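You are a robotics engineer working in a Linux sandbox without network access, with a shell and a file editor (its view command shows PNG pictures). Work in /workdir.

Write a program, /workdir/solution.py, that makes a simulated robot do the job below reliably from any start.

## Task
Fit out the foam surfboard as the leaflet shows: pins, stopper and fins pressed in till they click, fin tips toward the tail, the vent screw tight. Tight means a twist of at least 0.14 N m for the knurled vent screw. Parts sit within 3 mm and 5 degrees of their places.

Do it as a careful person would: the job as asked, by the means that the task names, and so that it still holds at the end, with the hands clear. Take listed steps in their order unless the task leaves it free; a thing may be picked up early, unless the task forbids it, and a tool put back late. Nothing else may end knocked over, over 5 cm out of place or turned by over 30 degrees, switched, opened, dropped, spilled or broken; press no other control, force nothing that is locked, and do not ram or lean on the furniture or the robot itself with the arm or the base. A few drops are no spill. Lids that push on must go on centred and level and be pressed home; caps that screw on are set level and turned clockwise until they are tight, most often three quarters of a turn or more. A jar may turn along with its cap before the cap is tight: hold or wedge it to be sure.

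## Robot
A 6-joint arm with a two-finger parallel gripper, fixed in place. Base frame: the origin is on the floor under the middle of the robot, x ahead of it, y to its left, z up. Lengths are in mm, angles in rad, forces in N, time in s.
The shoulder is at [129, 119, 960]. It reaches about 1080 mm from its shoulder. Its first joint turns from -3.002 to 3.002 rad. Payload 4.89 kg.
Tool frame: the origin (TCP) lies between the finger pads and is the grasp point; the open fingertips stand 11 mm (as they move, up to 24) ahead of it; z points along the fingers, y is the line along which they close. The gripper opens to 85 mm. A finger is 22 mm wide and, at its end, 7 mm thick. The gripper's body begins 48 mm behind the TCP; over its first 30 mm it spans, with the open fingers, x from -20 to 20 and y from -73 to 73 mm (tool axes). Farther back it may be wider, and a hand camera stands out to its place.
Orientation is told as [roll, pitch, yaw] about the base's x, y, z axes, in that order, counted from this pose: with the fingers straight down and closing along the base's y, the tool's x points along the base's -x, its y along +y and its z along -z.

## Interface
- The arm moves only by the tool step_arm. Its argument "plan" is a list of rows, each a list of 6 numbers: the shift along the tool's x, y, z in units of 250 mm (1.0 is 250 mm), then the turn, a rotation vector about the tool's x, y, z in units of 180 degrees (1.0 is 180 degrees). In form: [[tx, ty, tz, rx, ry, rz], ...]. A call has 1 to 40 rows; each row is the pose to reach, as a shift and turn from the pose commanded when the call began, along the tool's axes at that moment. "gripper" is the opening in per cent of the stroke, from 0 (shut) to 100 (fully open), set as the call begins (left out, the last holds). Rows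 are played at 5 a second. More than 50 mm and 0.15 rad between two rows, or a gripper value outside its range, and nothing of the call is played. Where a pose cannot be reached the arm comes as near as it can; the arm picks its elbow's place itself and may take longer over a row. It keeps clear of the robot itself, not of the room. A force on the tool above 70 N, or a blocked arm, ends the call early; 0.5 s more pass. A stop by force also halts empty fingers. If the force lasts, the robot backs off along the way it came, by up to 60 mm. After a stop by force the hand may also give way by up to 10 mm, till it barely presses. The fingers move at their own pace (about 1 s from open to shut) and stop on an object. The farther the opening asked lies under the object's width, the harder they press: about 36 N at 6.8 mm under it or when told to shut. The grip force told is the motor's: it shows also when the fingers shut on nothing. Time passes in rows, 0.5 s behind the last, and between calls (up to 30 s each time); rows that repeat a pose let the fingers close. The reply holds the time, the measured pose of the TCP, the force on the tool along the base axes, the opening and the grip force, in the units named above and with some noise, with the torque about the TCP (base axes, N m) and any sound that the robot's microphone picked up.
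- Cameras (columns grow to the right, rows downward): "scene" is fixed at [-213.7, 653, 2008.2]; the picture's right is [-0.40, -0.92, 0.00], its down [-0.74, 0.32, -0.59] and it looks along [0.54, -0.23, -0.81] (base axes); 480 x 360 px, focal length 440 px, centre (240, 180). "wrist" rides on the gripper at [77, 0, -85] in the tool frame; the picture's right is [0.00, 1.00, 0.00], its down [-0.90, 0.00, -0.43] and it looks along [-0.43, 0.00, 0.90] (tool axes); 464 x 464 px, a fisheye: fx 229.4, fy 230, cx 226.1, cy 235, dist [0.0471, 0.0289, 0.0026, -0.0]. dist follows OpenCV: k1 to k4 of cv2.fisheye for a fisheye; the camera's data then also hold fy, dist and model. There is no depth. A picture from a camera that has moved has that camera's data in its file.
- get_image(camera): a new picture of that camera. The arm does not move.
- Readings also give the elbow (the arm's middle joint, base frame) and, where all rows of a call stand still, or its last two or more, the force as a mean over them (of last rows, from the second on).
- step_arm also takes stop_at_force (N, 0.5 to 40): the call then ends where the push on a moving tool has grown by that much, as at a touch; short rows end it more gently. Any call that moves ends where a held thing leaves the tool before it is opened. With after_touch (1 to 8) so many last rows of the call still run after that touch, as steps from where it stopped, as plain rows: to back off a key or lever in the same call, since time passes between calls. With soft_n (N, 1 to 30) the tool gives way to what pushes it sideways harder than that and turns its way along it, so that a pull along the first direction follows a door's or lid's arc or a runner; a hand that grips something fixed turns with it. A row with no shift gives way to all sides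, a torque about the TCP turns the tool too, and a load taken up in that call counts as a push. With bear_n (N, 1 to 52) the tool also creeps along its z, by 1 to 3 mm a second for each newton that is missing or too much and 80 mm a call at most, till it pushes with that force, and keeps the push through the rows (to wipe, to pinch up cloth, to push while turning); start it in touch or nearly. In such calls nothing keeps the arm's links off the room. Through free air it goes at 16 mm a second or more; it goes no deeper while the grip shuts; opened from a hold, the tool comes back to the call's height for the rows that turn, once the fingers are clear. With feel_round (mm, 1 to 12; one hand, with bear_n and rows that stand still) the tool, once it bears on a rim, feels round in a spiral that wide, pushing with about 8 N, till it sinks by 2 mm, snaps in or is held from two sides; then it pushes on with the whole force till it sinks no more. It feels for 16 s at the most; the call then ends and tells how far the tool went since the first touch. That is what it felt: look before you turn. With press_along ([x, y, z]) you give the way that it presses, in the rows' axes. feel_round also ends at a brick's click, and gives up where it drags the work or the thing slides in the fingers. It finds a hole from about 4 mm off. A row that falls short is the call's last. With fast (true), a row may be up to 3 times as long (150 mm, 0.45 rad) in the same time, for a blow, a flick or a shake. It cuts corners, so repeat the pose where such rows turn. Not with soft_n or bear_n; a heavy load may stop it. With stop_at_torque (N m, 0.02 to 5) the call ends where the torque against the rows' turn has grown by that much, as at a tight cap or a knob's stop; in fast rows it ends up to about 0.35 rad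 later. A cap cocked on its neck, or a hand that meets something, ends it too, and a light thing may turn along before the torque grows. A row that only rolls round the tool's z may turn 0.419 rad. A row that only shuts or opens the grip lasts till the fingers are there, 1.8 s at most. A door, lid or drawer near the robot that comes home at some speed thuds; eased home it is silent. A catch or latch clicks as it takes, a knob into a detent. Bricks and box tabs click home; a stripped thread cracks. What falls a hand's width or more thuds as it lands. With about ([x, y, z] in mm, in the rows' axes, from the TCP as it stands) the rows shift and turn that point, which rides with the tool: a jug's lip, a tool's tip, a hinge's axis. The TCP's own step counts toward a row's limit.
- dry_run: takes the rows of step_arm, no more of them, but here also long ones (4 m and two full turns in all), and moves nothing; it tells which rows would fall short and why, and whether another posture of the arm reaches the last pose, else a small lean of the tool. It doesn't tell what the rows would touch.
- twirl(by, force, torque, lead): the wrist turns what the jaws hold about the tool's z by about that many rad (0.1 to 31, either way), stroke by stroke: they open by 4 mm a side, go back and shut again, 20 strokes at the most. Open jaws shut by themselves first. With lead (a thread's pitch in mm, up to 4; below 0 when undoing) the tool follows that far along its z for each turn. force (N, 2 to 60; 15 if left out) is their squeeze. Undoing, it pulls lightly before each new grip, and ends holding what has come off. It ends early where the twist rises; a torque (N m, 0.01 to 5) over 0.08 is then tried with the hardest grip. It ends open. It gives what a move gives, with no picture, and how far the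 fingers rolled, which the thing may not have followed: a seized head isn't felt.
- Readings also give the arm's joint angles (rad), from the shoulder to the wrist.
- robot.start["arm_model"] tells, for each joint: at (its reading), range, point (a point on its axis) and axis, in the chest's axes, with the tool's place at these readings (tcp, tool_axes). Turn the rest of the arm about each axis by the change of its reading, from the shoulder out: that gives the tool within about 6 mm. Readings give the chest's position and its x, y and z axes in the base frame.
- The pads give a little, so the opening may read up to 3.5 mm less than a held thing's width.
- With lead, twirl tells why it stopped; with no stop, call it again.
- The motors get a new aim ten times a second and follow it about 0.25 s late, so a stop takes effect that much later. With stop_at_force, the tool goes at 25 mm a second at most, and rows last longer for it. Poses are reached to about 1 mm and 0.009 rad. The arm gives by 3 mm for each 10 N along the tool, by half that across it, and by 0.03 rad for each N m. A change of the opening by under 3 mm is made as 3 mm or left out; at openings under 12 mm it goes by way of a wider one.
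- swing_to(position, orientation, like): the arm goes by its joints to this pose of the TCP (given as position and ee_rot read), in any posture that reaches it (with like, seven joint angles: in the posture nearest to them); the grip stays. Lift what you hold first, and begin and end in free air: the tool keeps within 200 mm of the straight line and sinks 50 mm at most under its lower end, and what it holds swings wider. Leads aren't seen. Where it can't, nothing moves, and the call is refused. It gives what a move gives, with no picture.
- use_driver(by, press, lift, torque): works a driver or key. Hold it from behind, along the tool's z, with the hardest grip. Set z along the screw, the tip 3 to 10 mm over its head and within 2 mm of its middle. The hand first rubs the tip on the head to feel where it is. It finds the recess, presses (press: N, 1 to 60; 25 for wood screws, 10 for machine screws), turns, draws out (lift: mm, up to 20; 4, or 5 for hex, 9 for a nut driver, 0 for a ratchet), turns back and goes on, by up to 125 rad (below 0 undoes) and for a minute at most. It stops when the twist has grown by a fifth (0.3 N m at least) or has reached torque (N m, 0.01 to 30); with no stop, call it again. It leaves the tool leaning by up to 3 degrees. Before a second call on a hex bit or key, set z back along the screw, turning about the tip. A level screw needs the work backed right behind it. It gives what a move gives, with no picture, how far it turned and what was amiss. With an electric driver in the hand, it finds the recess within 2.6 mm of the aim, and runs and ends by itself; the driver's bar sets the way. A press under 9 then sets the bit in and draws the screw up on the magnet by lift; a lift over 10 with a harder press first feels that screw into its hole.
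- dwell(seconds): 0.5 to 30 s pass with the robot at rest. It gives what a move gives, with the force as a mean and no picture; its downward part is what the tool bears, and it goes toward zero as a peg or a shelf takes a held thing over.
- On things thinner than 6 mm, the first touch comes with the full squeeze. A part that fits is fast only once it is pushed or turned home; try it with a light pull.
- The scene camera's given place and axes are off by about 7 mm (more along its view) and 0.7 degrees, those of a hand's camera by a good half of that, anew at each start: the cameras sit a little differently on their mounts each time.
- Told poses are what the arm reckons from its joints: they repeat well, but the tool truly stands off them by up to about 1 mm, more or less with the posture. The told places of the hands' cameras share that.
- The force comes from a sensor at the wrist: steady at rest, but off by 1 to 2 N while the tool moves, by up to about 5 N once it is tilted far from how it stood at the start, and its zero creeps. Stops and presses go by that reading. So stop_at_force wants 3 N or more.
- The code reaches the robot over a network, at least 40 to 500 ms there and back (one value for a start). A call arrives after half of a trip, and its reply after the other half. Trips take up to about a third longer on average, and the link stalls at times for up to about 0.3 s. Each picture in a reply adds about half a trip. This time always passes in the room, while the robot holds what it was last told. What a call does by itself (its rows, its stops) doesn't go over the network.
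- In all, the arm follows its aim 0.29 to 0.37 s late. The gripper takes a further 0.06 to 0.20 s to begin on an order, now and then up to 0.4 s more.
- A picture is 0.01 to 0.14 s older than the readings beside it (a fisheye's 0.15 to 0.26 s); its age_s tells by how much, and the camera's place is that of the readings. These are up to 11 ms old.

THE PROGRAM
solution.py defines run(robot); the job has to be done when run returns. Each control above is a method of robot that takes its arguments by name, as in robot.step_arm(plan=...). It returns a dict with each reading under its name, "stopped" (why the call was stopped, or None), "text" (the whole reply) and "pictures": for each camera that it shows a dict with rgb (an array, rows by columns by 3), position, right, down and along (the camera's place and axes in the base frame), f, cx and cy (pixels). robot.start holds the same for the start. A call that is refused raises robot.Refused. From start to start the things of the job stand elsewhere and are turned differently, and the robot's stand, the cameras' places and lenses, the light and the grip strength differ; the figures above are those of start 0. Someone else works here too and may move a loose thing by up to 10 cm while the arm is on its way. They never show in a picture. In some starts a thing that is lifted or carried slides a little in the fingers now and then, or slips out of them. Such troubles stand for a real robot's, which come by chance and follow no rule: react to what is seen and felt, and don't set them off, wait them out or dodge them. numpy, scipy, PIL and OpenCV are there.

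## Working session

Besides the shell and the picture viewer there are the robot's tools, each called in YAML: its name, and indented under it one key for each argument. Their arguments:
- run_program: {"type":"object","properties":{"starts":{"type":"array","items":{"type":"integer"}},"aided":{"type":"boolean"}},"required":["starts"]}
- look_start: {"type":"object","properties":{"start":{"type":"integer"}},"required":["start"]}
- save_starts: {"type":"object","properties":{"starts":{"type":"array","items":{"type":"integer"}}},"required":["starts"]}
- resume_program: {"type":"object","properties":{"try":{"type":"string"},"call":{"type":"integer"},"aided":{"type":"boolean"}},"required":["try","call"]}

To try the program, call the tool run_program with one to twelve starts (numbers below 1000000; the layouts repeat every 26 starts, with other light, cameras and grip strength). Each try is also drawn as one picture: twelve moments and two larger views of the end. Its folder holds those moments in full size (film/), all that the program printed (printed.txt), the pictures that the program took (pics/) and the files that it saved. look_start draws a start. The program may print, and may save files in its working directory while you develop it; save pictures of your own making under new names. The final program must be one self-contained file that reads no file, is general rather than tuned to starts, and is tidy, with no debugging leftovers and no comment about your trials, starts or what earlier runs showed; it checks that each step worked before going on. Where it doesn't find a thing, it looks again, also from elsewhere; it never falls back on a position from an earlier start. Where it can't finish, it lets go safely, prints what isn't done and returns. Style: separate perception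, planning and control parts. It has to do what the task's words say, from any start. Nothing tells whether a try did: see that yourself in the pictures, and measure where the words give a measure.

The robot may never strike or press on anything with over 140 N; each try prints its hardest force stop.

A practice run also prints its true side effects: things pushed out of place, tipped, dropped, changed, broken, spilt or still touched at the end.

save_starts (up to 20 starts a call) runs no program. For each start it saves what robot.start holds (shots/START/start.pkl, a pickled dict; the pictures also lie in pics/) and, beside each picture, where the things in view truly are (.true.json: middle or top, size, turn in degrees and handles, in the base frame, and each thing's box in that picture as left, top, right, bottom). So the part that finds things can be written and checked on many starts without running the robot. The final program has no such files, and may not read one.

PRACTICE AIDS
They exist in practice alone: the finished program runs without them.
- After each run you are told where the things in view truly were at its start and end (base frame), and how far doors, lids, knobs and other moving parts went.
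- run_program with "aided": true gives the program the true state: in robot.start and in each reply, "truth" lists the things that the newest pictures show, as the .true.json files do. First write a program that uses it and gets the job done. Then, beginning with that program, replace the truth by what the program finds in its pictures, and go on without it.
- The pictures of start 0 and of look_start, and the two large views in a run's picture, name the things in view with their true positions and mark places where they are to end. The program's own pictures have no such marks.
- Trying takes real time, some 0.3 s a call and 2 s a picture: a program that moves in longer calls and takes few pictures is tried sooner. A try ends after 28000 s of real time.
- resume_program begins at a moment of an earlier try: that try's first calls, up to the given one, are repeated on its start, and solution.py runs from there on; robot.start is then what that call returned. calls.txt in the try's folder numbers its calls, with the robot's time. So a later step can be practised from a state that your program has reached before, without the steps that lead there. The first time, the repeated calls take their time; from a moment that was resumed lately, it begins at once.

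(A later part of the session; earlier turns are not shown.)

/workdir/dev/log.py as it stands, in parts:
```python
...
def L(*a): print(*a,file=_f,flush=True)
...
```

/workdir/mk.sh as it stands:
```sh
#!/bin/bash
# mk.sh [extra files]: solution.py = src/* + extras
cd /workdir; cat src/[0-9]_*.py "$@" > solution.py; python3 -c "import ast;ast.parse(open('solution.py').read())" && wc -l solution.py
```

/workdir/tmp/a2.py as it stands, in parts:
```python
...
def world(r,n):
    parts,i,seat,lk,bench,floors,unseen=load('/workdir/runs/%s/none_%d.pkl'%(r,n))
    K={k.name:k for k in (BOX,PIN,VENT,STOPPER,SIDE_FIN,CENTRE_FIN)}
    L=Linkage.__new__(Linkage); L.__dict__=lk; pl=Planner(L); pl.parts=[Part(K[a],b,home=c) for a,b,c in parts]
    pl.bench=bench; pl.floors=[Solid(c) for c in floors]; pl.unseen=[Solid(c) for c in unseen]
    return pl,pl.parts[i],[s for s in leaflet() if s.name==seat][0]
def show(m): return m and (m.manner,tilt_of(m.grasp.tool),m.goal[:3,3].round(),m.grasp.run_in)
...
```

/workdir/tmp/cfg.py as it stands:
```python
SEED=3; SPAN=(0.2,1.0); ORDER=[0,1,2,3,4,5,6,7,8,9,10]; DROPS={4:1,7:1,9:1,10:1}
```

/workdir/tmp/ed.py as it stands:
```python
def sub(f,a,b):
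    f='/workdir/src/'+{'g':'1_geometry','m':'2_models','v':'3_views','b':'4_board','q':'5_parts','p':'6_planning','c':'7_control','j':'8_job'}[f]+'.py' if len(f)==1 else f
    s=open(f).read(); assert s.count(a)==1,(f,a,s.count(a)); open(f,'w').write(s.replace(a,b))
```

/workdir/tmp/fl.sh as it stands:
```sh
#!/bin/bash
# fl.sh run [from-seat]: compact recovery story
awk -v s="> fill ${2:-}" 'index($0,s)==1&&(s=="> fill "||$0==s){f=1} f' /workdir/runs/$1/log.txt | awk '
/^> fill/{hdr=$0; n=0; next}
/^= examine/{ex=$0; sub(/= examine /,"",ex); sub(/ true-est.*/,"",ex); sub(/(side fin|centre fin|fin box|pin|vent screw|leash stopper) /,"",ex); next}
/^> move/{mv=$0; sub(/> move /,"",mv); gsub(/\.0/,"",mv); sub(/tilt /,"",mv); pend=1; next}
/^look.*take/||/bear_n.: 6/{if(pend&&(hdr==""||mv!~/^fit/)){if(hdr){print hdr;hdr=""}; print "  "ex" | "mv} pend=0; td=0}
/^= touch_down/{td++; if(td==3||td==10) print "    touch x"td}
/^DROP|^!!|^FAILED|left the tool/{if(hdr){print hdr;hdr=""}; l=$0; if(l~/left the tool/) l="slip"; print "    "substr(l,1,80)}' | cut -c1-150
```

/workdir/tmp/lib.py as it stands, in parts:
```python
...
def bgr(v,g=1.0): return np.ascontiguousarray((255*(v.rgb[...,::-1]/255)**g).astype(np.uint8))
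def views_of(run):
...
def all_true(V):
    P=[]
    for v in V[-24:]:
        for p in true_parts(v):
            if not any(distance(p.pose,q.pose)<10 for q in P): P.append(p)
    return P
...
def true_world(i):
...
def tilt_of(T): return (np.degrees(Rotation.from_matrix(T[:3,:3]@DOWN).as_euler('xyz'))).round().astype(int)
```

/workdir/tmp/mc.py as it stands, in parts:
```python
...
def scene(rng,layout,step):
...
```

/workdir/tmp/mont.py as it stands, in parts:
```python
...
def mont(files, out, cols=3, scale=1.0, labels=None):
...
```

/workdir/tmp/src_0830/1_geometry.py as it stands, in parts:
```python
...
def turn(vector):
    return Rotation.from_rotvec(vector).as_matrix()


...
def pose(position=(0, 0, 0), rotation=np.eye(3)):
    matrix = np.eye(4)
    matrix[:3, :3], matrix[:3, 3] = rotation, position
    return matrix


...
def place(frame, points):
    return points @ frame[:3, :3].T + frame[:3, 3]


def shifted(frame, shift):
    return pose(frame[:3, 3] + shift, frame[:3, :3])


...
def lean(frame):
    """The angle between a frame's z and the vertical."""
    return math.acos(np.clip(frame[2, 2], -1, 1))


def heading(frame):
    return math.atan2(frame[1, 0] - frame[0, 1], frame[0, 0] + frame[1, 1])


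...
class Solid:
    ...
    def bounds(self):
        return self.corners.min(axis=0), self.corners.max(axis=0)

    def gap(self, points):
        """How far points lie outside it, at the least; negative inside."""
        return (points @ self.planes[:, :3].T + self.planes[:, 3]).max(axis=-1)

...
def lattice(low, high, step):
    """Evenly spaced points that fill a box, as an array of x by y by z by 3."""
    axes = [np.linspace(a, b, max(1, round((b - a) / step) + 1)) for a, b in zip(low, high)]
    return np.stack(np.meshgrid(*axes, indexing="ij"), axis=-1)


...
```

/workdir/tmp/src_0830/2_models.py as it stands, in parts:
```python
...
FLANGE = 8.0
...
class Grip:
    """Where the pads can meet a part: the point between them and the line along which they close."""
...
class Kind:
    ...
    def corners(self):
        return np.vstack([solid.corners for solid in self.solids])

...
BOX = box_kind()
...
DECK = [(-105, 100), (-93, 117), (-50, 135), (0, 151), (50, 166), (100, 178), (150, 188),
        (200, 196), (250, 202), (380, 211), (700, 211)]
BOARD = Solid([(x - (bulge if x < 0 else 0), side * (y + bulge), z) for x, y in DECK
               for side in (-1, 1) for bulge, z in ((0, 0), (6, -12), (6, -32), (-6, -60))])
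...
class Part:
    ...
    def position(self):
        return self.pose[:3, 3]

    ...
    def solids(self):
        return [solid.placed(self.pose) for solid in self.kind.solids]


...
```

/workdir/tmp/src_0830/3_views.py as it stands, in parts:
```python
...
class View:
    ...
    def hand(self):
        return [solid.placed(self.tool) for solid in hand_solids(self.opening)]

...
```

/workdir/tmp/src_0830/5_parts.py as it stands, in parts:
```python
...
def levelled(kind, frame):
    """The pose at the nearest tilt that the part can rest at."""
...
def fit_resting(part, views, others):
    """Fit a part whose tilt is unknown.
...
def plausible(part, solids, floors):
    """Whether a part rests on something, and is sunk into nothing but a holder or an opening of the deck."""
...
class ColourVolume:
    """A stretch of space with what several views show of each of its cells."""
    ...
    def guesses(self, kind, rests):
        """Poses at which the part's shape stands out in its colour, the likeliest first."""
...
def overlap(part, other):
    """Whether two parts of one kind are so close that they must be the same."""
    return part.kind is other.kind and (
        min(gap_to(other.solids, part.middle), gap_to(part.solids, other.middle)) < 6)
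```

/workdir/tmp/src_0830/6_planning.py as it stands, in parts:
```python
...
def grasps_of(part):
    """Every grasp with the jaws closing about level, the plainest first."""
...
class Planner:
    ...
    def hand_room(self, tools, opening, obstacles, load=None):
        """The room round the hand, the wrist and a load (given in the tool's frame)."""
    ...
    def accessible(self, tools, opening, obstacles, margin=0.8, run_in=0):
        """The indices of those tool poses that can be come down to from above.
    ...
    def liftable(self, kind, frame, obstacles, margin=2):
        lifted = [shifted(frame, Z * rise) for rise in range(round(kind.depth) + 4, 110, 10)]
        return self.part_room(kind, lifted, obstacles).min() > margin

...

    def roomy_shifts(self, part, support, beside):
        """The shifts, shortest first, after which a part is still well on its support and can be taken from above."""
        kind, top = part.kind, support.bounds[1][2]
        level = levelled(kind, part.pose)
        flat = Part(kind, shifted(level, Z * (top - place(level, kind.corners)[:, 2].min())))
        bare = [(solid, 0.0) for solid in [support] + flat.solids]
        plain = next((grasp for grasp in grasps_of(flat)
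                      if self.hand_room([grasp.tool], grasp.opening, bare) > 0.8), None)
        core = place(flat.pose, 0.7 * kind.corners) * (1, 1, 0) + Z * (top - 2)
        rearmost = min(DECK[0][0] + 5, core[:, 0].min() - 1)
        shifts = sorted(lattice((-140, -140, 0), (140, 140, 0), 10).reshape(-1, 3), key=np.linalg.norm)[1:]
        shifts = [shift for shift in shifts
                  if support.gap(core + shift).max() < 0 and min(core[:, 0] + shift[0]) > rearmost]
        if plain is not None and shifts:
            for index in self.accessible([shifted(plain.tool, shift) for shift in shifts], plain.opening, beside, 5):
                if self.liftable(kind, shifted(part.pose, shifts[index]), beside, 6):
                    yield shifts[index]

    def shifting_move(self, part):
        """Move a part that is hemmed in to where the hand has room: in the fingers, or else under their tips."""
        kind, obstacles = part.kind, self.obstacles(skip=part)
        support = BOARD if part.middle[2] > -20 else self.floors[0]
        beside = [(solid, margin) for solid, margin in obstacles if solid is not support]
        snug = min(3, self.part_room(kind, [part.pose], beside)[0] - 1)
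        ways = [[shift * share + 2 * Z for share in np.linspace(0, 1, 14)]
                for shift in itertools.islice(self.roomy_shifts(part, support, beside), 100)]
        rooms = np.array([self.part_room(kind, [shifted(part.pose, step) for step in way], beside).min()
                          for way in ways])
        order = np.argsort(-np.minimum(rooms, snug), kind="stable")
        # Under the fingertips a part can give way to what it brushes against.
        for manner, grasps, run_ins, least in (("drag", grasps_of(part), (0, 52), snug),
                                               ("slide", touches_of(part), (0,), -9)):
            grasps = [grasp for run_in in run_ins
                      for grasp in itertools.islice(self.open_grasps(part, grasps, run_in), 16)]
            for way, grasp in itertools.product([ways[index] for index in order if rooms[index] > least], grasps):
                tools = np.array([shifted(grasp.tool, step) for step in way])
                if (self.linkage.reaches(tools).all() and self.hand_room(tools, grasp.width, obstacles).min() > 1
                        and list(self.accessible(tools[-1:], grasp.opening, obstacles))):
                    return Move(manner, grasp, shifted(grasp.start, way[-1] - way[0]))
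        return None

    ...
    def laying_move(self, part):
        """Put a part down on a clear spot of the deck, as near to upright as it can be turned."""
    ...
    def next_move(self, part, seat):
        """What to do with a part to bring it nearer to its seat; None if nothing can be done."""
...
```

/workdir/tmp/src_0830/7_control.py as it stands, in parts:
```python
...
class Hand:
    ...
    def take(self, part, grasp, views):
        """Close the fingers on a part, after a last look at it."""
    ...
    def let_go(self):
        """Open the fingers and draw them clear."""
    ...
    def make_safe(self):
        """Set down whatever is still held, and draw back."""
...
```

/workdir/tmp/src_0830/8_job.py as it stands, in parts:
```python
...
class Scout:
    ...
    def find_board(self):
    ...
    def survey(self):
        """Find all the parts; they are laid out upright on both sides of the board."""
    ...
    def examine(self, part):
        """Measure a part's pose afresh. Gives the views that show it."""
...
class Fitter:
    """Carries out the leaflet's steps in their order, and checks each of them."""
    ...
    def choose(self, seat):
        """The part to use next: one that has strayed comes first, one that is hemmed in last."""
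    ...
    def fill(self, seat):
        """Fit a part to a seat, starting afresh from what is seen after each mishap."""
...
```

```bash
cd /workdir/tmp; python3 - <<'E'
from ed import sub
s=open('/workdir/src/6_planning.py').read()
a=s.index('    def roomy_shifts'); b=s.index('    def shifting_move')
s=s[:a]+'''    def roomy_shifts(self, part, support, beside):
        """Shifts, shortest first, after which a part is still well on its support and can be lifted.

        It should then be open to a plain grasp too, but a part that lies under something need only come out.
        """
        kind, top = part.kind, support.bounds[1][2]
        level = levelled(kind, part.pose)
        flat = Part(kind, shifted(level, Z * (top - place(level, kind.corners)[:, 2].min())))
        bare = [(solid, 0.0) for solid in [support] + flat.solids]
        plain = next((grasp for grasp in grasps_of(flat)
                      if self.hand_room([grasp.tool], grasp.opening, bare) > 0.8), None)
        core = place(flat.pose, 0.7 * kind.corners) * (1, 1, 0) + Z * (top - 2)
        rearmost = min(DECK[0][0] + 5, core[:, 0].min() - 1)
        shifts = sorted(lattice((-140, -140, 0), (140, 140, 0), 10).reshape(-1, 3), key=np.linalg.norm)[1:]
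        shifts = [shift for shift in shifts
                  if support.gap(core + shift).max() < 0 and min(core[:, 0] + shift[0]) > rearmost]

        def freeing(shifts, count):
            free = (shift for shift in shifts if self.liftable(kind, shifted(part.pose, shift), beside, 6))
            return list(itertools.islice(free, count))

        tools = [shifted(plain.tool, shift) for shift in shifts if plain]
        roomy = freeing((shifts[index] for index in self.accessible(tools, plain and plain.opening, beside, 5)), 100)
        return roomy if self.liftable(kind, part.pose, beside) else roomy + freeing(shifts, 30)

'''+s[b:]
open('/workdir/src/6_planning.py','w').write(s)
sub('p','''                for shift in itertools.islice(self.roomy_shifts(part, support, beside), 100)]
''','''                for shift in self.roomy_shifts(part, support, beside)]
''')
E
cat > a12.py <<'E'
from lib import *
from a2 import world, show
pl,p,seat=world('031_start0',147)
for i in range(5):
    t=time.time(); m=pl.next_move(p,seat); print(show(m),round(time.time()-t))
    if not m or m.manner=='fit': break
    p.pose=m.goal
E
python3 a12.py; cat mc.py
```

```text
('drag', array([  0, -10,  76]), array([  52., -195.,  -78.]), 0) 5
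('lay', array([   0,   39, -104]), array([-52.,  70.,  16.]), 0) 1
('stick', array([ 0, 49,  0]), array([-40., -80.,   0.]), 0) 0
('fit', array([0, 0, 0]), array([-40., -80.,   0.]), 0) 0
from lib import *
def scene(rng,layout,step):
    pl=true_world(layout); seats=leaflet()
    for i,seat in enumerate(seats[:step+1]):
        c=[p for p in pl.parts if p.kind is seat.kind and p not in [s.part for s in seats]]
        p=min(c,key=lambda p:distance(p.pose,seat.pose))
        if i<step: p.pose=seat.pose; seat.part=p
    k=p.kind; a=p.position.copy(); b=seat.pose[:3,3]
    for _ in range(200):
        sh=min(1,rng.uniform(0.05,1.25)); xy=(a+(b-a)*sh)[:2]+rng.normal(0,35 if k.form=='plug' else 25,2)
        if k.form=='plug': rest=k.rests[rng.choice([2,2,3])]; yaw=rng.uniform(-np.pi,np.pi)
        elif k.form=='fin': rest=k.rests[rng.choice([1,2])]; yaw=rng.normal(0,0.5)
        else: rest=k.rests[rng.choice([0,1,2])]; yaw=rng.normal(0,0.4)+np.pi*rng.integers(2)
        R=turn(Z*yaw)@turn(rest); mid=np.r_[xy,0]+R@Z*k.height/2
        top=0 if BOARD.gap(np.r_[mid[:2],-1])<0 else pl.bench
        for f in pl.floors[1:]:
            lo,hi=f.bounds
            if top and (mid[:2]>lo[:2]).all() and (mid[:2]<hi[:2]).all(): top=hi[2]
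        p.pose=pose((*xy,top-(k.corners@R[2]).min()),R)
        if xy[0]>-125 and pl.part_room(k,[p.pose],[(s,0) for s,_ in pl.obstacles(skip=p)])[0]>-0.3: return pl,p,seat
def settle(k,goal):
    if k.form=="fin": return shifted(goal,-Z*0.5)
    T=levelled(k,goal) if k.form!='box' else goal@pose(rotation=swing(turn(X*np.sign(goal[2,1])*(0 if lean(goal)<.6 else 1.22 if lean(goal)<2 else np.pi))[2],goal[2,:3]))
    T[2,3]-=place(T,k.corners)[:,2].min(); return T
def chain(pl,p,seat):
    out=[]
    for _ in range(5):
        m=pl.next_move(p,seat)
        if m is None: return False,out+['NONE']
        out.append('%s(%d>%d)'%(m.manner,np.degrees(np.arccos(min(1,-m.grasp.tool[2,2]))),np.degrees(np.arccos(min(1,-(m.goal@m.grasp.hold)[2,2])))))
        if m.manner=='fit': return True,out
        p.pose=settle(p.kind,m.goal) if m.manner=='lay' else shifted(m.goal,Z*(p.kind.depth-12)) if m.manner=='stick' else m.goal
    return False,out
if __name__=='__main__':
    steps=eval(sys.argv[1]); seeds=eval(sys.argv[2]); good=0
    for seed in seeds:
        rng=np.random.default_rng(seed); lay=int(rng.integers(26)); step=int(rng.choice(steps))
        pl,p,seat=scene(rng,lay,step); d='%d L%d %s %s lean%d ax%d'%(seed,lay,seat.name,p.position.round().astype(int).tolist(),np.degrees(lean(p.pose)),np.degrees(math.atan2(p.pose[1,2],p.pose[0,2])))
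        t=time.time(); ok,out=chain(pl,p,seat); good+=ok
        if not ok or len(sys.argv)>3: print(d,ok,' '.join(out),'%.0fs'%(time.time()-t),flush=True)
    print('good',good,'of',len(seeds))
```

```bash
cd /workdir/tmp; python3 - <<'E'
from ed import sub
sub('p','''        tools = [shifted(plain.tool, shift) for shift in shifts if plain]
        roomy = freeing((shifts[index] for index in self.accessible(tools, plain and plain.opening, beside, 5)), 100)
''','''        roomy = []
        if plain is not None:
            tools = [shifted(plain.tool, shift) for shift in shifts]
            roomy = freeing((shifts[index] for index in self.accessible(tools, plain.opening, beside, 5)), 100)
''')
E
cd ..; echo 'SEED=4; SPAN=(0.2,1.0); ORDER=[0,1,2]; DROPS={0:1,1:1,2:1}' > tmp/cfg.py; ./mk.sh dev/log.py dev/t1.py tmp/cfg.py dev/drop.py
```

```text
2002 solution.py
```

run_program:
  starts: [0,2,6,17]
  aided: true

```text
start 0: the program ran to its end; ended at 701 s after 503 calls; force stops 0; side effects: none; picture: runs/032_start0/film.png
truly, at the start (base frame, mm): fin box middle [391.0, 549.0, 752.0], turned -36.0 degrees; fin box middle [336.0, 595.0, 752.0], turned -50.0 degrees; fin box middle [276.0, 650.0, 752.0], turned -42.0 degrees; push pin middle [732.0, 174.0, 765.0], turned -45.0 degrees; push pin middle [775.0, 132.0, 765.0], turned -45.0 degrees; push pin middle [768.0, 210.0, 765.0], turned -45.0 degrees; push pin middle [810.0, 167.0, 765.0], turned -45.0 degrees; push pin middle [803.0, 245.0, 765.0], turned -45.0 degrees; push pin middle [846.0, 203.0, 765.0], turned -45.0 degrees; knurled vent screw middle [842.0, 284.0, 769.0], turned -45.0 degrees; leash stopper middle [884.0, 241.0, 768.0], turned -45.0 degrees; centre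 fin middle [403.0, 757.0, 810.0], turned -45.0 degrees; side fin middle [446.0, 715.0, 805.0], turned -45.0 degrees; side fin middle [488.0, 673.0, 805.0], turned -45.0 degrees
truly, at the end (base frame, mm): fin box middle [581.0, 397.0, 826.0], turned -45.0 degrees; fin box middle [507.0, 412.0, 845.0], turned 164.0 degrees; fin box middle [276.0, 650.0, 752.0], turned -42.0 degrees; push pin middle [732.0, 174.0, 765.0], turned -45.0 degrees; push pin middle [775.0, 132.0, 765.0], turned -45.0 degrees; push pin middle [810.0, 167.0, 765.0], turned -45.0 degrees; knurled vent screw middle [842.0, 284.0, 769.0], turned -45.0 degrees; leash stopper middle [884.0, 241.0, 768.0], turned -45.0 degrees; centre fin middle [403.0, 757.0, 810.0], turned -45.0 degrees; side fin middle [446.0, 715.0, 805.0], turned -45.0 degrees; side fin middle [488.0, 673.0, 805.0], turned -45.0 degrees
centre fin box: dropped on purpose
left fin box: dropped on purpose
left fin box: the fingers did not close on the fin box
left fin box: the fingers did not close on the fin box
left fin box: the fingers did not close on the fin box
FAILED left fin box the left fin box could not be fitted
Not done: left fin box, right fin box, centre rear pin, centre front pin, left rear pin, left front pin, right rear pin, right front pin, vent screw, leash stopper, right fin, left fin, centre fin

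start 2: the program ran to its end; ended at 658 s after 476 calls; force stops 0; side effects: none; picture: runs/032_start2/film.png
truly, at the start (base frame, mm): fin box middle [613.0, -130.0, 752.0], turned -93.0 degrees; fin box middle [549.0, -30.0, 752.0], turned -97.0 degrees; fin box middle [554.0, 51.0, 752.0], turned -82.0 degrees; push pin middle [541.0, -595.0, 765.0], turned -90.0 degrees; push pin middle [541.0, -655.0, 765.0], turned -90.0 degrees; push pin middle [591.0, -595.0, 765.0], turned -90.0 degrees; push pin middle [591.0, -655.0, 765.0], turned -90.0 degrees; push pin middle [641.0, -595.0, 765.0], turned -90.0 degrees; push pin middle [641.0, -655.0, 765.0], turned -90.0 degrees; knurled vent screw middle [696.0, -595.0, 769.0], turned -90.0 degrees; leash stopper middle [696.0, -655.0, 768.0], turned -90.0 degrees; centre fin middle [721.0, 50.0, 810.0], turned -90.0 degrees; side fin middle [721.0, -10.0, 805.0], turned -90.0 degrees; side fin middle [721.0, -70.0, 805.0], turned -90.0 degrees
truly, at the end (base frame, mm): fin box middle [550.0, -269.0, 845.0], turned 119.0 degrees; fin box middle [575.0, -176.0, 752.0], turned -74.0 degrees; fin box middle [591.0, -330.0, 826.0], turned -90.0 degrees; push pin middle [541.0, -595.0, 765.0], turned -90.0 degrees; push pin middle [541.0, -655.0, 765.0], turned -90.0 degrees; push pin middle [591.0, -595.0, 765.0], turned -90.0 degrees; push pin middle [591.0, -655.0, 765.0], turned -90.0 degrees; push pin middle [641.0, -595.0, 765.0], turned -90.0 degrees; push pin middle [641.0, -655.0, 765.0], turned -90.0 degrees; knurled vent screw middle [696.0, -595.0, 769.0], turned -90.0 degrees; leash stopper middle [696.0, -655.0, 768.0], turned -90.0 degrees; centre fin middle [721.0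, 50.0, 810.0], turned -90.0 degrees; side fin middle [721.0, -10.0, 805.0], turned -90.0 degrees; side fin middle [721.0, -70.0, 805.0], turned -90.0 degrees
centre fin box: dropped on purpose
left fin box: the fin box is not where it was
left fin box: dropped on purpose
left fin box: the fingers did not close on the fin box
FAILED left fin box the left fin box could not be fitted
Not done: left fin box, right fin box, centre rear pin, centre front pin, left rear pin, left front pin, right rear pin, right front pin, vent screw, leash stopper, right fin, left fin, centre fin

start 6: the program ran to its end; ended at 385 s after 257 calls; force stops 0; side effects: none; picture: runs/032_start6/film.png
truly, at the start (base frame, mm): fin box middle [486.0, 445.0, 752.0], turned -44.0 degrees; fin box middle [357.0, 421.0, 752.0], turned -52.0 degrees; fin box middle [276.0, 492.0, 752.0], turned -13.0 degrees; push pin middle [733.0, 33.0, 765.0], turned -45.0 degrees; push pin middle [775.0, -10.0, 765.0], turned -45.0 degrees; push pin middle [768.0, 68.0, 765.0], turned -45.0 degrees; push pin middle [810.0, 25.0, 765.0], turned -45.0 degrees; push pin middle [846.0, 61.0, 765.0], turned -45.0 degrees; leash stopper middle [885.0, 100.0, 768.0], turned -45.0 degrees; centre fin middle [404.0, 616.0, 810.0], turned -45.0 degrees; side fin middle [446.0, 573.0, 805.0], turned -45.0 degrees; side fin middle [489.0, 531.0, 805.0], turned -45.0 degrees
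truly, at the end (base frame, mm): fin box middle [486.0, 445.0, 752.0], turned -44.0 degrees; fin box middle [581.0, 255.0, 826.0], turned -45.0 degrees; fin box middle [438.0, 463.0, 769.0], turned 68.0 degrees; push pin middle [733.0, 33.0, 765.0], turned -45.0 degrees; push pin middle [775.0, -10.0, 765.0], turned -45.0 degrees; push pin middle [768.0, 68.0, 765.0], turned -45.0 degrees; push pin middle [810.0, 25.0, 765.0], turned -45.0 degrees; push pin middle [803.0, 103.0, 765.0], turned -45.0 degrees; push pin middle [846.0, 61.0, 765.0], turned -45.0 degrees; knurled vent screw middle [842.0, 142.0, 769.0], turned -45.0 degrees; leash stopper middle [885.0, 100.0, 768.0], turned -45.0 degrees; centre fin middle [404.0, 616.0, 810.0], turned -45.0 degrees; side fin middle [446.0, 573.0, 805.0], turned -45.0 degrees; side fin middle [485.0, 534.0, 805.0], turned -45.0 degrees
centre fin box: dropped on purpose
left fin box: dropped on purpose
FAILED left fin box not found: fin box
Not done: left fin box, right fin box, centre rear pin, centre front pin, left rear pin, left front pin, right rear pin, right front pin, vent screw, leash stopper, right fin, left fin, centre fin

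start 17: the program ran to its end; ended at 376 s after 302 calls; force stops 0; side effects: none; picture: runs/032_start17/film.png
truly, at the start (base frame, mm): fin box middle [515.0, -32.0, 752.0], turned -90.0 degrees; fin box middle [440.0, 70.0, 752.0], turned -90.0 degrees; fin box middle [455.0, 151.0, 752.0], turned -69.0 degrees; push pin middle [441.0, -495.0, 765.0], turned -90.0 degrees; push pin middle [441.0, -555.0, 765.0], turned -90.0 degrees; push pin middle [491.0, -495.0, 765.0], turned -90.0 degrees; push pin middle [491.0, -555.0, 765.0], turned -90.0 degrees; push pin middle [541.0, -495.0, 765.0], turned -90.0 degrees; push pin middle [541.0, -555.0, 765.0], turned -90.0 degrees; knurled vent screw middle [596.0, -495.0, 769.0], turned -90.0 degrees; leash stopper middle [596.0, -555.0, 768.0], turned -90.0 degrees; centre fin middle [621.0, 150.0, 810.0], turned -90.0 degrees; side fin middle [621.0, 90.0, 805.0], turned -90.0 degrees; side fin middle [621.0, 30.0, 805.0], turned -90.0 degrees
truly, at the end (base frame, mm): fin box middle [612.0, -352.0, 826.0], turned -90.0 degrees; fin box middle [492.0, -230.0, 826.0], turned -90.0 degrees; fin box middle [611.0, -108.0, 826.0], turned -90.0 degrees; push pin middle [441.0, -495.0, 765.0], turned -90.0 degrees; push pin middle [441.0, -555.0, 765.0], turned -90.0 degrees; push pin middle [491.0, -495.0, 765.0], turned -90.0 degrees; push pin middle [491.0, -555.0, 765.0], turned -90.0 degrees; push pin middle [541.0, -495.0, 765.0], turned -90.0 degrees; push pin middle [541.0, -555.0, 765.0], turned -90.0 degrees; knurled vent screw middle [596.0, -495.0, 769.0], turned -90.0 degrees; leash stopper middle [596.0, -555.0, 768.0], turned -90.0 degrees; centre fin middle [621.0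, 150.0, 810.0], turned -90.0 degrees; side fin middle [621.0, 90.0, 805.0], turned -90.0 degrees; side fin middle [621.0, 30.0, 805.0], turned -90.0 degrees
centre fin box: dropped on purpose
left fin box: dropped on purpose
right fin box: dropped on purpose
Not done: centre rear pin, centre front pin, left rear pin, left front pin, right rear pin, right front pin, vent screw, leash stopper, right fin, left fin, centre fin
```

```bash
cd /workdir; for s in 0 2 6 17; do echo == $s; tmp/fl.sh 032_start$s; done
```

```text
== 0
> fill centre fin box
    DROP at [-10. 145.  52.]
  q0.80 [-9.7, 143.3, 15.0] h-177.1 lean0.0 | fit [0, -0] yaw3 -> [0, 0] yaw-0 at [0, 0, 0] w34  0s
> fill left fin box
    DROP at [ 72. 193.  84.]
  q0.84 [51.5, 220.0, -74.7] h167.7 lean69.9 | lay [8, -42] yaw-20 -> [54, -48] yaw-27 at [-45, 68, 39] w24  1s
  q0.69 [-47.4, 86.5, 15.3] h179.3 lean69.9 | lay [20, -0] yaw-1 -> [-58, -34] yaw-150 at [-46, 71, 29] w24  0s
  q0.61 [-44.1, 66.4, 4.8] h31.5 lean0.0 | fit [0, 0] yaw31 -> [0, 0] yaw-0 at [120, 122, 0] w34  0s
    !! take Lost('the fingers did not close on the fin box')
  q0.91 [-44.2, 67.8, 15.2] h31.7 lean69.9 | lay [-17, -11] yaw32 -> [-58, -34] yaw30 at [-46, 71, 29] w24  0s
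  q0.90 [-39.8, 60.9, 15.1] h31.3 lean69.9 | lay [-17, -10] yaw31 -> [-58, -33] yaw30 at [-46, 71, 29] w24  0s
  q0.60 [-39.8, 61.4, 6.4] h29.7 lean0.0 | fit [0, 0] yaw30 -> [0, 0] yaw-0 at [120, 122, 0] w34  0s
    !! take Lost('the fingers did not close on the fin box')
  q0.91 [-39.8, 62.4, 15.1] h29.3 lean69.9 | lay [-18, -10] yaw29 -> [-58, -33] yaw30 at [-46, 71, 29] w24  0s
  q0.93 [-40.9, 61.4, 15.0] h29.2 lean69.9 | lay [-18, -10] yaw29 -> [-58, -33] yaw30 at [-46, 71, 29] w24  0s
  q0.95 [-41.3, 65.0, 14.8] h30.3 lean69.9 | lay [-17, -10] yaw30 -> [-58, -33] yaw30 at [-46, 71, 29] w24  0s
  q0.95 [-42.5, 63.3, 15.0] h28.3 lean69.9 | lay [-18, -9] yaw28 -> [-58, -33] yaw30 at [-46, 71, 29] w24  0s
  q0.91 [-41.1, 62.2, 15.2] h28.0 lean69.9 | lay [-18, -9] yaw28 -> [-58, -34] yaw30 at [-46, 71, 29] w24  0s
  q0.62 [-43.9, 67.4, 4.5] h29.0 lean0.0 | fit [0, -0] yaw29 -> [0, 0] yaw-0 at [120, 122, 0] w34  0s
    !! take Lost('the fingers did not close on the fin box')
  q0.91 [-44.3, 69.3, 15.2] h29.3 lean69.9 | lay [-17, -10] yaw29 -> [-58, -34] yaw30 at [-46, 71, 29] w24  0s
    !! fill Unfinished('the left fin box could not be fitted')
    FAILED the left fin box could not be fitted
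== 2
> fill centre fin box
    DROP at [-21. 185.  50.]
  q0.86 [-37.1, 381.8, -75.4] h-172.5 lean0.0 | fit [0, -0] yaw7 -> [0, 0] yaw-0 at [0, 0, 0] w34  0s
> fill left fin box
  q0.91 [23.3, 202.2, -74.8] h173.6 lean0.0 | slide [0, -0] yaw-30 -> [0, -0] yaw-30 at [13, 232, -75] w0  3s
    !! examine Lost('the fin box is not where it was')
  q0.95 [19.9, 218.7, -74.7] h175.7 lean69.9 | lay [11, -50] yaw-13 -> [-12, -50] yaw-39 at [233, -3, 17] w24  1s
    DROP at [143.  50.  45.]
  q0.90 [204.8, 19.4, 14.8] h153.3 lean72.0 | lay [16, -8] yaw-27 -> [-58, -34] yaw-150 at [-46, 71, 29] w24  0s
  q0.93 [-38.5, 58.9, 15.3] h31.2 lean69.9 | lay [-17, -10] yaw31 -> [-58, -33] yaw30 at [-46, 71, 29] w24  0s
  q0.94 [-40.7, 62.6, 15.1] h30.2 lean69.9 | lay [-17, -10] yaw30 -> [-58, -33] yaw30 at [-46, 71, 29] w24  0s
  q0.92 [-41.2, 63.8, 15.5] h32.6 lean69.9 | lay [-17, -11] yaw32 -> [-58, -33] yaw30 at [-46, 71, 29] w24  0s
  q0.94 [-41.1, 63.5, 15.2] h31.1 lean69.9 | lay [-17, -10] yaw31 -> [-58, -33] yaw30 at [-46, 71, 29] w24  0s
  q0.94 [-37.9, 57.2, 14.9] h28.5 lean69.9 | lay [-18, -10] yaw28 -> [-58, -33] yaw30 at [-46, 71, 29] w24  0s
  q0.95 [-41.6, 63.7, 15.1] h30.1 lean69.9 | lay [-17, -10] yaw30 -> [-58, -33] yaw30 at [-46, 71, 29] w24  0s
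  q0.97 [-38.9, 64.6, 15.3] h26.0 lean69.9 | lay [-18, -9] yaw26 -> [-58, -33] yaw30 at [-46, 71, 29] w24  0s
  q0.95 [-42.5, 65.0, 15.2] h31.8 lean69.9 | lay [-17, -11] yaw32 -> [-58, -33] yaw30 at [-46, 71, 29] w24  0s
  q0.61 [-41.5, 62.7, 4.9] h29.7 lean0.0 | fit [0, -0] yaw30 -> [0, 0] yaw-0 at [120, 122, 0] w34  0s
    !! take Lost('the fingers did not close on the fin box')
  q0.94 [-41.8, 64.2, 14.7] h30.2 lean71.9 | lay [-16, -9] yaw30 -> [-58, -33] yaw30 at [-46, 71, 29] w24  0s
    !! fill Unfinished('the left fin box could not be fitted')
    FAILED the left fin box could not be fitted
== 6
> fill centre fin box
    DROP at [-10. 114.  51.]
  q0.73 [-7.2, 116.5, 15.1] h-14.1 lean0.0 | fit [0, -0] yaw-14 -> [0, 0] yaw-0 at [0, 0, 0] w34  0s
> fill left fin box
    DROP at [ 77. 202.  83.]
    !! fill Unfinished('not found: fin box')
    FAILED not found: fin box
== 17
> fill centre fin box
    DROP at [10. 23. 51.]
  q0.74 [8.2, 13.7, 15.0] h1.5 lean0.0 | fit [0, -0] yaw1 -> [0, 0] yaw-0 at [0, 0, 0] w34  0s
> fill left fin box
    DROP at [ 93. 181.  82.]
  q0.79 [94.6, 179.6, 15.1] h179.4 lean0.0 | fit [0, -0] yaw-1 -> [0, 0] yaw-0 at [120, 122, 0] w34  0s
> fill right fin box
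  q0.88 [24.7, 198.5, -75.3] h-0.2 lean0.0 | drag [-12, -10] yaw-1 -> [-12, -10] yaw-1 at [-5, 229, -75] w34  7s
  q0.85 [-5.6, 227.1, -75.0] h-1.6 lean0.0 | fit [0, -0] yaw-2 -> [0, 0] yaw-0 at [120, -122, 0] w34  0s
    DROP at [ 32. 133.  60.]
  q0.66 [29.3, 136.5, 21.3] h-172.7 lean10.5 | fit [-7, -7] yaw7 -> [0, 0] yaw-0 at [120, -122, 0] w34  0s
```

```bash
cd /workdir/tmp; cat h3.py; cat mont.py; grep -n "^look\|^> scan\|DROP" ../runs/032_start6/log.txt | tail -34 | cut -c1-60 | head -16
```

```text
from lib import *
ims=[]
for r in sys.argv[1:]:
    V=views_of(r)
    for f in sorted(glob.glob('/workdir/runs/%s/none_*.pkl'%r),key=lambda f:int(f.split('_')[-1][:-4])):
        n=int(f.split('_')[-1][:-4]); im=bgr(V[n-1],0.8); cv2.putText(im,'%s %d'%(r[4:],n),(150,20),0,0.6,(0,255,255),2); ims.append(im)
mont(ims,'/workdir/tmp/m1.png',3 if len(ims)<7 else 4,1.0 if len(ims)<7 else 0.8)
import sys, cv2, numpy as np
def mont(files, out, cols=3, scale=1.0, labels=None):
    ims=[cv2.imread(f) if isinstance(f,str) else f for f in files]
    ims=[cv2.resize(i,None,fx=scale,fy=scale,interpolation=cv2.INTER_CUBIC) if scale!=1 else i.copy() for i in ims]
    h=max(i.shape[0] for i in ims); w=max(i.shape[1] for i in ims)
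    rows=(len(ims)+cols-1)//cols
    M=np.zeros((rows*h,cols*w,3),np.uint8)
    for k,i in enumerate(ims):
        if labels: cv2.putText(i,str(labels[k]),(4,16),0,0.55,(0,255,255),1,cv2.LINE_AA)
        M[k//cols*h:k//cols*h+i.shape[0],k%cols*w:k%cols*w+i.shape[1]]=i
    cv2.imwrite(out,M)
if __name__=='__main__':
    mont(sys.argv[4:],sys.argv[1],int(sys.argv[2]),float(sys.argv[3]),[f.split('/')[-1] for f in sys.argv[4:]])
154:look 40 peek < scan < g < search
156:look 41 peek < scan < g < search
158:look 42 peek < scan < g < search
160:look 43 peek < scan < g < search
161:> scan 60 310 ['fin box']
163:look 44 peek < scan < g < search
166:look 45 peek < scan < g < search
168:look 46 peek < scan < g < search
171:look 47 peek < scan < g < search
172:> scan 330 0 ['fin box']
175:look 48 peek < scan < g < search
177:look 49 peek < scan < g < search
179:look 50 peek < scan < g < search
181:look 51 peek < scan < g < search
182:> scan 330 330 ['fin box']
185:look 52 peek < scan < g < search
```

```bash
cd /workdir/tmp; cat > h4.py <<'E'
from lib import *
V=views_of(sys.argv[1]); ix=eval(sys.argv[2])
mont([bgr(V[i],0.75) for i in ix],'/workdir/tmp/m1.png',min(len(ix),3),1.0,ix)
E
python3 h4.py 032_start6 "[40,41,42]"
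```

```text
(no output)
```

View /workdir/tmp/m1.png

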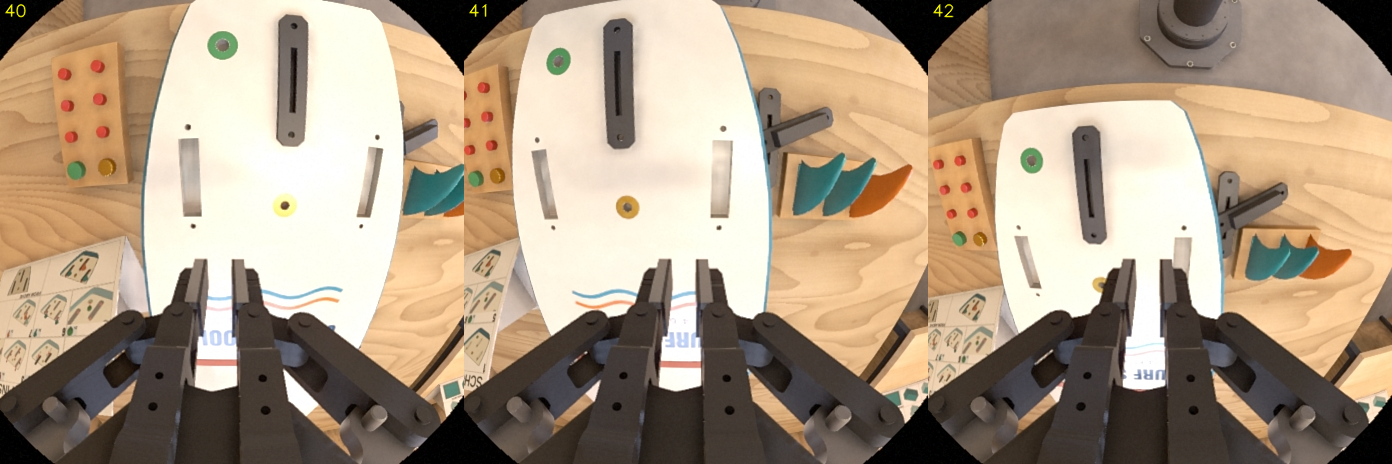

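```bash
cd /workdir/tmp; cat > a13.py <<'E'
from lib import *
V=views_of('032_start6'); views=V[44:48]
P=all_true(V); 
for p in P:
    if p.kind is BOX: print(p.position.round(),round(np.degrees(heading(p.pose))),p.tilt)
lost=[p for p in P if p.kind is BOX and p.tilt>5][0]
known=[p for p in P if p is not lost]
pl=true_world(6); S=[BOARD]+[s for p in known for s in p.solids]
x,y=60,310
vol=ColourVolume(views,np.array([x-190,y-170,-100]),(x+150,y+170,60),4,S,pl.floors)
ims=[]
for g in vol.guesses(BOX,BOX.rests)[:21]:
    f=fit_resting(Part(BOX,g),views,S)
    if f.quality>0.35: print(g[:3,3].round(),round(np.degrees(lean(g))),'->',f.pose[:3,3].round(1),'h%.0f lean %.0f q%.2f d%.1f'%(np.degrees(heading(f.pose)),np.degrees(lean(f.pose)),f.quality,f.doubt),plausible(Part(BOX,f.pose),S,pl.floors),[overlap(Part(BOX,g),o) for o in known if o.kind is BOX])
mont([bgr(v,0.6) for v in views[:3]],'/workdir/tmp/m1.png',3,1.0)
E
python3 a13.py
```

```text
[ 68. 200. -74.] 1 0
[ 0. -1. -0.] 0 0
[ 46. 247. -57.] 113 167
[ 66. 205. -64.] 180 -> [ 68.  200.6 -74.2] h126 lean 180 q0.61 d0.5 False [np.True_, np.False_]
[ 66. 199. -64.] 180 -> [ 64.  190.3 -89.5] h-127 lean 158 q0.69 d0.4 False [np.True_, np.False_]
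[ 62. 204. -53.] 70 -> [ 67.1 200.5 -76.7] h1 lean 0 q0.78 d0.5 True [np.True_, np.False_]
[ 53. 243. -53.] 70 -> [ 47.6 244.4 -79. ] h114 lean 0 q0.72 d0.3 False [np.True_, np.False_]
[-134.  128.   23.] 70 -> [-134.5  136.8   34.2] h91 lean 70 q0.38 d1.0 False [np.False_, np.False_]
[ 62. 205. -64.] 0 -> [ 67.  201.5 -75.6] h1 lean 0 q0.77 d0.2 True [np.True_, np.False_]
[-134.  164.   23.] 70 -> [-129.1  186.4   60.6] h88 lean 70 q0.39 d0.9 False [np.False_, np.False_]
[ 66. 208. -57.] 70 -> [ 65.4 190.3 -83.6] h174 lean 32 q0.57 d0.3 False [np.True_, np.False_]
[ 66. 199. -68.] 0 -> [ 64.4 191.  -87.4] h171 lean 11 q0.66 d0.4 False [np.True_, np.False_]
[-134.  180.   35.] 70 -> [-126.   208.4   76. ] h89 lean 70 q0.40 d0.9 False [np.False_, np.False_]
[ 55. 239. -73.] 70 -> [ 47.6 244.4 -79. ] h114 lean 0 q0.72 d0.3 False [np.True_, np.False_]
[ 49. 250. -64.] 180 -> [ 47.6 244.4 -71. ] h-69 lean 180 q0.72 d0.3 True [np.True_, np.False_]
[ 45. 245. -53.] 70 -> [ 47.7 244.4 -78.8] h-66 lean 0 q0.72 d0.3 False [np.True_, np.False_]
[ 45. 247. -64.] 180 -> [ 47.6 244.4 -71. ] h111 lean 180 q0.72 d0.3 True [np.True_, np.False_]
[ 63. 223. -69.] 70 -> [ 47.7 244.4 -78.4] h114 lean 0 q0.72 d0.3 False [np.True_, np.False_]
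[-134.  196.   23.] 70 -> [-128.1  228.3   65.5] h90 lean 70 q0.41 d0.8 False [np.False_, np.False_]
[-126.  220.   59.] 70 -> [-113.7  231.5  101.4] h85 lean 99 q0.43 d1.3 False [np.False_, np.False_]
[-130.  216.   39.] 70 -> [-132.6  230.3   43.2] h90 lean 70 q0.41 d0.6 False [np.False_, np.False_]
[-126.  188.   59.] 70 -> [-114.   204.   100.1] h82 lean 99 q0.42 d1.6 False [np.False_, np.False_]
```

```bash
cd /workdir/tmp; python3 - <<'E'
from ed import sub
sub('m','''    grips += [Grip((x, 8, -4), (0, 0, 1), 24, 0.5 + abs(x) / 100) for x in (0, -35, 35)]
''','''    grips += [Grip((x, 8, -4), (0, 0, 1), 24, 0.5 + abs(x) / 100) for x in (0, -35, 35)]
    grips += [Grip((x, 6, 4), (0, 0, 1), FLANGE, 1.0) for x in (-65, 65)]
''')
sub('m','''                lays=((0 * X, 1), (0.4 * X, 10), (0.4 * X, 20), (1.22 * X, 1), (1.9 * X, 10), (1.9 * X, 20),
                      (math.pi * X, 1)))
''','''                lays=((0 * X, 1), (0.35 * X, 0.5), (0.48 * X, 0.5), (1.22 * X, 1), (1.9 * X, 10), (1.9 * X, 20),
                      (math.pi * X, 1)))
''')
sub('j','''        fit = fit_resting(part, views, self.planner.solids(skip=part))
        if not fit.good:
''','''        others = self.planner.solids(skip=part)
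        fit = fit_resting(part, views, others)
        if not fit.good or fit.quality < 0.8 and not plausible(Part(part.kind, fit.pose), others, self.planner.floors):
''')
E
cat > a14.py <<'E'
from mc import *
for lay in (0,2,4,14,17):
  for step in (0,1,2):
    rng=np.random.default_rng(lay*7+step); pl,p,seat=scene(rng,lay,step)
    R=turn(Z*rng.normal(0,0.3))@turn(X*1.22*rng.choice([-1,1])); p.pose=pose((*[(40,70),(60,90),(40,-90)][step],-(BOX.corners@R[2]).min()),R)
    t=time.time(); m=pl.next_move(p,seat)
    print(lay,step,m and (m.manner,m.grasp.width,tilt_of(m.grasp.tool).tolist(),tilt_of(m.goal@m.grasp.hold).tolist(),m.goal[:3,3].round().tolist(),round(np.degrees(lean(m.goal))),(m.grasp.hold[:3,3]).round().tolist()),round(time.time()-t))
E
python3 a14.py
```

```text
0 0 ('lay', 8.0, [-20, 0, 6], [-70, 0, 0], [-45.0, 71.0, 19.0], 20, [-65.0, 25.0, 4.0]) 7
0 1 ('lay', 8.0, [20, 0, 8], [70, 0, -150], [-46.0, 71.0, 19.0], 20, [-65.0, 25.0, 4.0]) 6
0 2 ('lay', 8.0, [-20, 0, 20], [-70, 0, 0], [-45.0, 71.0, 19.0], 20, [-65.0, 25.0, 4.0]) 6
2 0 ('lay', 8.0, [20, 0, 21], [70, 0, -120], [-46.0, 71.0, 19.0], 20, [-65.0, 25.0, 4.0]) 8
2 1 ('lay', 8.0, [-20, 0, -9], [-70, 0, 0], [-45.0, 71.0, 19.0], 20, [-65.0, 25.0, 4.0]) 6
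2 2 ('lay', 8.0, [20, 0, 2], [70, 0, -150], [-46.0, 71.0, 19.0], 20, [-65.0, 25.0, 4.0]) 7
4 0 ('lay', 8.0, [20, 0, 16], [70, 0, -120], [-46.0, 71.0, 19.0], 20, [-65.0, 25.0, 4.0]) 8
4 1 ('lay', 8.0, [20, 0, -4], [70, 0, -150], [-46.0, 71.0, 19.0], 20, [-65.0, 25.0, 4.0]) 6
4 2 ('lay', 8.0, [20, 0, 41], [70, 0, -150], [-46.0, 71.0, 19.0], 20, [-65.0, 25.0, 4.0]) 7
14 0 ('lay', 8.0, [20, 0, 18], [70, 0, -120], [-46.0, 71.0, 19.0], 20, [-65.0, 25.0, 4.0]) 7
14 1 ('lay', 8.0, [-20, 0, 29], [-70, 0, 0], [-45.0, 71.0, 19.0], 20, [-65.0, 25.0, 4.0]) 6
14 2 ('lay', 8.0, [20, 0, 18], [70, 0, -150], [-46.0, 71.0, 19.0], 20, [-65.0, 25.0, 4.0]) 6
17 0 ('lay', 8.0, [-20, 0, 4], [-70, 0, 0], [-45.0, 71.0, 19.0], 20, [-65.0, 25.0, 4.0]) 9
17 1 ('lay', 8.0, [20, 0, -16], [70, 0, -150], [-46.0, 71.0, 19.0], 20, [65.0, 25.0, 4.0]) 8
17 2 ('lay', 8.0, [-20, 0, -10], [-70, 0, 0], [-45.0, 71.0, 19.0], 20, [-65.0, 25.0, 4.0]) 8
```

```bash
cd /workdir; cat > dev/flip.py <<'E'
# forced poses (development only): FLIPS = tilts at which each seat's part is laid down before the real work
def work(self):
    self.scout.find_board(); self.scout.survey()
    for i in ORDER:
        seat=self.seats[i]
        if i in FLIPS:
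            part=self.choose(seat); lays=part.kind.lays
            try:
                for lay in FLIPS[i]:
                    views=self.scout.examine(part)
                    object.__setattr__(part.kind,'lays',((lay[0]*X,lay[1]),(lay[0]*X,lay[1]+10))); m=self.planner.laying_move(part); object.__setattr__(part.kind,'lays',lays)
                    if m is None: L('FAILED to flip'); break
                    L('DROP flip',lay); self.hand.take(part,m.grasp,views); self.hand.lay(m.goal); self.hand.let_go()
            except Mishap as e:
                L('FAILED flip',e); self.hand.make_safe()
        try: self.fill(seat)
        except (Unfinished,Mishap) as e:
            print('FAILED',seat.name,e); L('FAILED',e); return
Fitter.work=work
E
echo 'ORDER=[0,1,2]; FLIPS={0:[(1.22,1)],1:[(1.22,1),(2.4,6)]}' > tmp/cfg.py; ./mk.sh dev/log.py dev/t1.py tmp/cfg.py dev/flip.py
```

```text
1991 solution.py
```

run_program:
  starts: [0,17]
  aided: true

```text
start 0: the program ran to its end; ended at 435 s after 272 calls; force stops 0; side effects: none; picture: runs/033_start0/film.png
truly, at the start (base frame, mm): fin box middle [391.0, 549.0, 752.0], turned -36.0 degrees; fin box middle [336.0, 595.0, 752.0], turned -50.0 degrees; fin box middle [276.0, 650.0, 752.0], turned -42.0 degrees; push pin middle [732.0, 174.0, 765.0], turned -45.0 degrees; push pin middle [775.0, 132.0, 765.0], turned -45.0 degrees; push pin middle [768.0, 210.0, 765.0], turned -45.0 degrees; push pin middle [810.0, 167.0, 765.0], turned -45.0 degrees; push pin middle [803.0, 245.0, 765.0], turned -45.0 degrees; push pin middle [846.0, 203.0, 765.0], turned -45.0 degrees; knurled vent screw middle [842.0, 284.0, 769.0], turned -45.0 degrees; leash stopper middle [884.0, 241.0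, 768.0], turned -45.0 degrees; centre fin middle [403.0, 757.0, 810.0], turned -45.0 degrees; side fin middle [446.0, 715.0, 805.0], turned -45.0 degrees; side fin middle [488.0, 673.0, 805.0], turned -45.0 degrees
truly, at the end (base frame, mm): fin box middle [580.0, 397.0, 826.0], turned -45.0 degrees; fin box middle [579.0, 567.0, 826.0], turned -45.0 degrees; fin box middle [751.0, 395.0, 826.0], turned -45.0 degrees; push pin middle [732.0, 174.0, 765.0], turned -45.0 degrees; push pin middle [775.0, 132.0, 765.0], turned -45.0 degrees; push pin middle [768.0, 210.0, 765.0], turned -45.0 degrees; push pin middle [810.0, 167.0, 765.0], turned -45.0 degrees; push pin middle [803.0, 245.0, 765.0], turned -45.0 degrees; push pin middle [846.0, 203.0, 765.0], turned -45.0 degrees; knurled vent screw middle [842.0, 284.0, 769.0], turned -45.0 degrees; leash stopper middle [884.0, 241.0, 768.0], turned -45.0 degrees; centre fin middle [403.0, 757.0, 810.0], turned -45.0 degrees; side fin middle [446.0, 715.0, 805.0], turned -45.0 degrees; side fin middle [488.0, 673.0, 805.0], turned -45.0 degrees; leaflet middle [1123.0, 274.0, 873.0], turned -57.0 degrees
centre fin box: the fin box is not where it was
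left fin box: the fin box is not where it was
Not done: centre rear pin, centre front pin, left rear pin, left front pin, right rear pin, right front pin, vent screw, leash stopper, right fin, left fin, centre fin

start 17: the program ran to its end; ended at 409 s after 274 calls; force stops 0; side effects: none; picture: runs/033_start17/film.png
truly, at the start (base frame, mm): fin box middle [515.0, -32.0, 752.0], turned -90.0 degrees; fin box middle [440.0, 70.0, 752.0], turned -90.0 degrees; fin box middle [455.0, 151.0, 752.0], turned -69.0 degrees; push pin middle [441.0, -495.0, 765.0], turned -90.0 degrees; push pin middle [441.0, -555.0, 765.0], turned -90.0 degrees; push pin middle [491.0, -495.0, 765.0], turned -90.0 degrees; push pin middle [491.0, -555.0, 765.0], turned -90.0 degrees; push pin middle [541.0, -495.0, 765.0], turned -90.0 degrees; push pin middle [541.0, -555.0, 765.0], turned -90.0 degrees; knurled vent screw middle [596.0, -495.0, 769.0], turned -90.0 degrees; leash stopper middle [596.0, -555.0, 768.0], turned -90.0 degrees; centre fin middle [621.0, 150.0, 810.0], turned -90.0 degrees; side fin middle [621.0, 90.0, 805.0], turned -90.0 degrees; side fin middle [621.0, 30.0, 805.0], turned -90.0 degrees
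truly, at the end (base frame, mm): fin box middle [611.0, -352.0, 826.0], turned -90.0 degrees; fin box middle [491.0, -230.0, 826.0], turned -90.0 degrees; fin box middle [611.0, -108.0, 826.0], turned -90.0 degrees; push pin middle [441.0, -495.0, 765.0], turned -90.0 degrees; push pin middle [441.0, -555.0, 765.0], turned -90.0 degrees; push pin middle [491.0, -495.0, 765.0], turned -90.0 degrees; push pin middle [491.0, -555.0, 765.0], turned -90.0 degrees; push pin middle [541.0, -495.0, 765.0], turned -90.0 degrees; push pin middle [541.0, -555.0, 765.0], turned -90.0 degrees; knurled vent screw middle [596.0, -495.0, 769.0], turned -90.0 degrees; leash stopper middle [596.0, -555.0, 768.0], turned -90.0 degrees; centre fin middle [621.0, 150.0, 810.0], turned -90.0 degrees; side fin middle [621.0, 90.0, 805.0], turned -90.0 degrees; side fin middle [621.0, 30.0, 805.0], turned -90.0 degrees
centre fin box: the fin box is not where it was
left fin box: the fin box is not where it was
Not done: centre rear pin, centre front pin, left rear pin, left front pin, right rear pin, right front pin, vent screw, leash stopper, right fin, left fin, centre fin
```

```bash
cd /workdir; for s in 0 17; do echo == $s; tmp/fl.sh 033_start$s; done
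```

```text
== 0
> fill centre fin box
    !! examine Lost('the fin box is not where it was')
  q0.89 [248.3, 21.4, 15.1] h-33.4 lean0.0 | fit [0, 0] yaw-33 -> [0, 0] yaw-0 at [0, 0, 0] w34  0s
    DROP flip (1.22, 1)
  q0.88 [-32.9, 312.8, -74.8] h-4.7 lean0.0 | fit [0, 0] yaw-5 -> [0, 0] yaw-0 at [120, 122, 0] w34  0s
    !! examine Lost('the fin box is not where it was')
    FAILED flip the fin box is not where it was
> fill left fin box
    !! examine Lost('the fin box is not where it was')
  q0.66 [237.3, -23.4, 15.0] h175.8 lean0.0 | fit [0, -0] yaw-4 -> [0, 0] yaw-0 at [120, 122, 0] w34  0s
== 17
> fill centre fin box
    !! examine Lost('the fin box is not where it was')
  q0.68 [236.0, 43.5, 15.4] h179.6 lean0.0 | fit [0, -0] yaw-0 -> [0, 0] yaw-0 at [0, 0, 0] w34  0s
    DROP flip (1.22, 1)
  q0.91 [-35.4, 380.9, -74.7] h21.4 lean0.0 | fit [-0, -0] yaw21 -> [0, 0] yaw-0 at [120, 122, 0] w34  0s
    !! take Lost('the fin box was moved')
    FAILED flip the fin box was moved
> fill left fin box
    !! examine Lost('the fin box is not where it was')
  q0.92 [-60.1, 307.4, -75.1] h-159.1 lean0.0 | fit [0, -0] yaw21 -> [0, 0] yaw-0 at [120, 122, 0] w34  0s
> fill right fin box
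  q0.87 [24.6, 198.2, -74.6] h-0.2 lean0.0 | drag [-12, -10] yaw-1 -> [-12, -10] yaw-1 at [-5, 228, -75] w34  8s
  q0.91 [-5.7, 227.0, -74.7] h-1.5 lean0.0 | fit [0, -0] yaw-2 -> [0, 0] yaw-0 at [120, -122, 0] w34  0s
```

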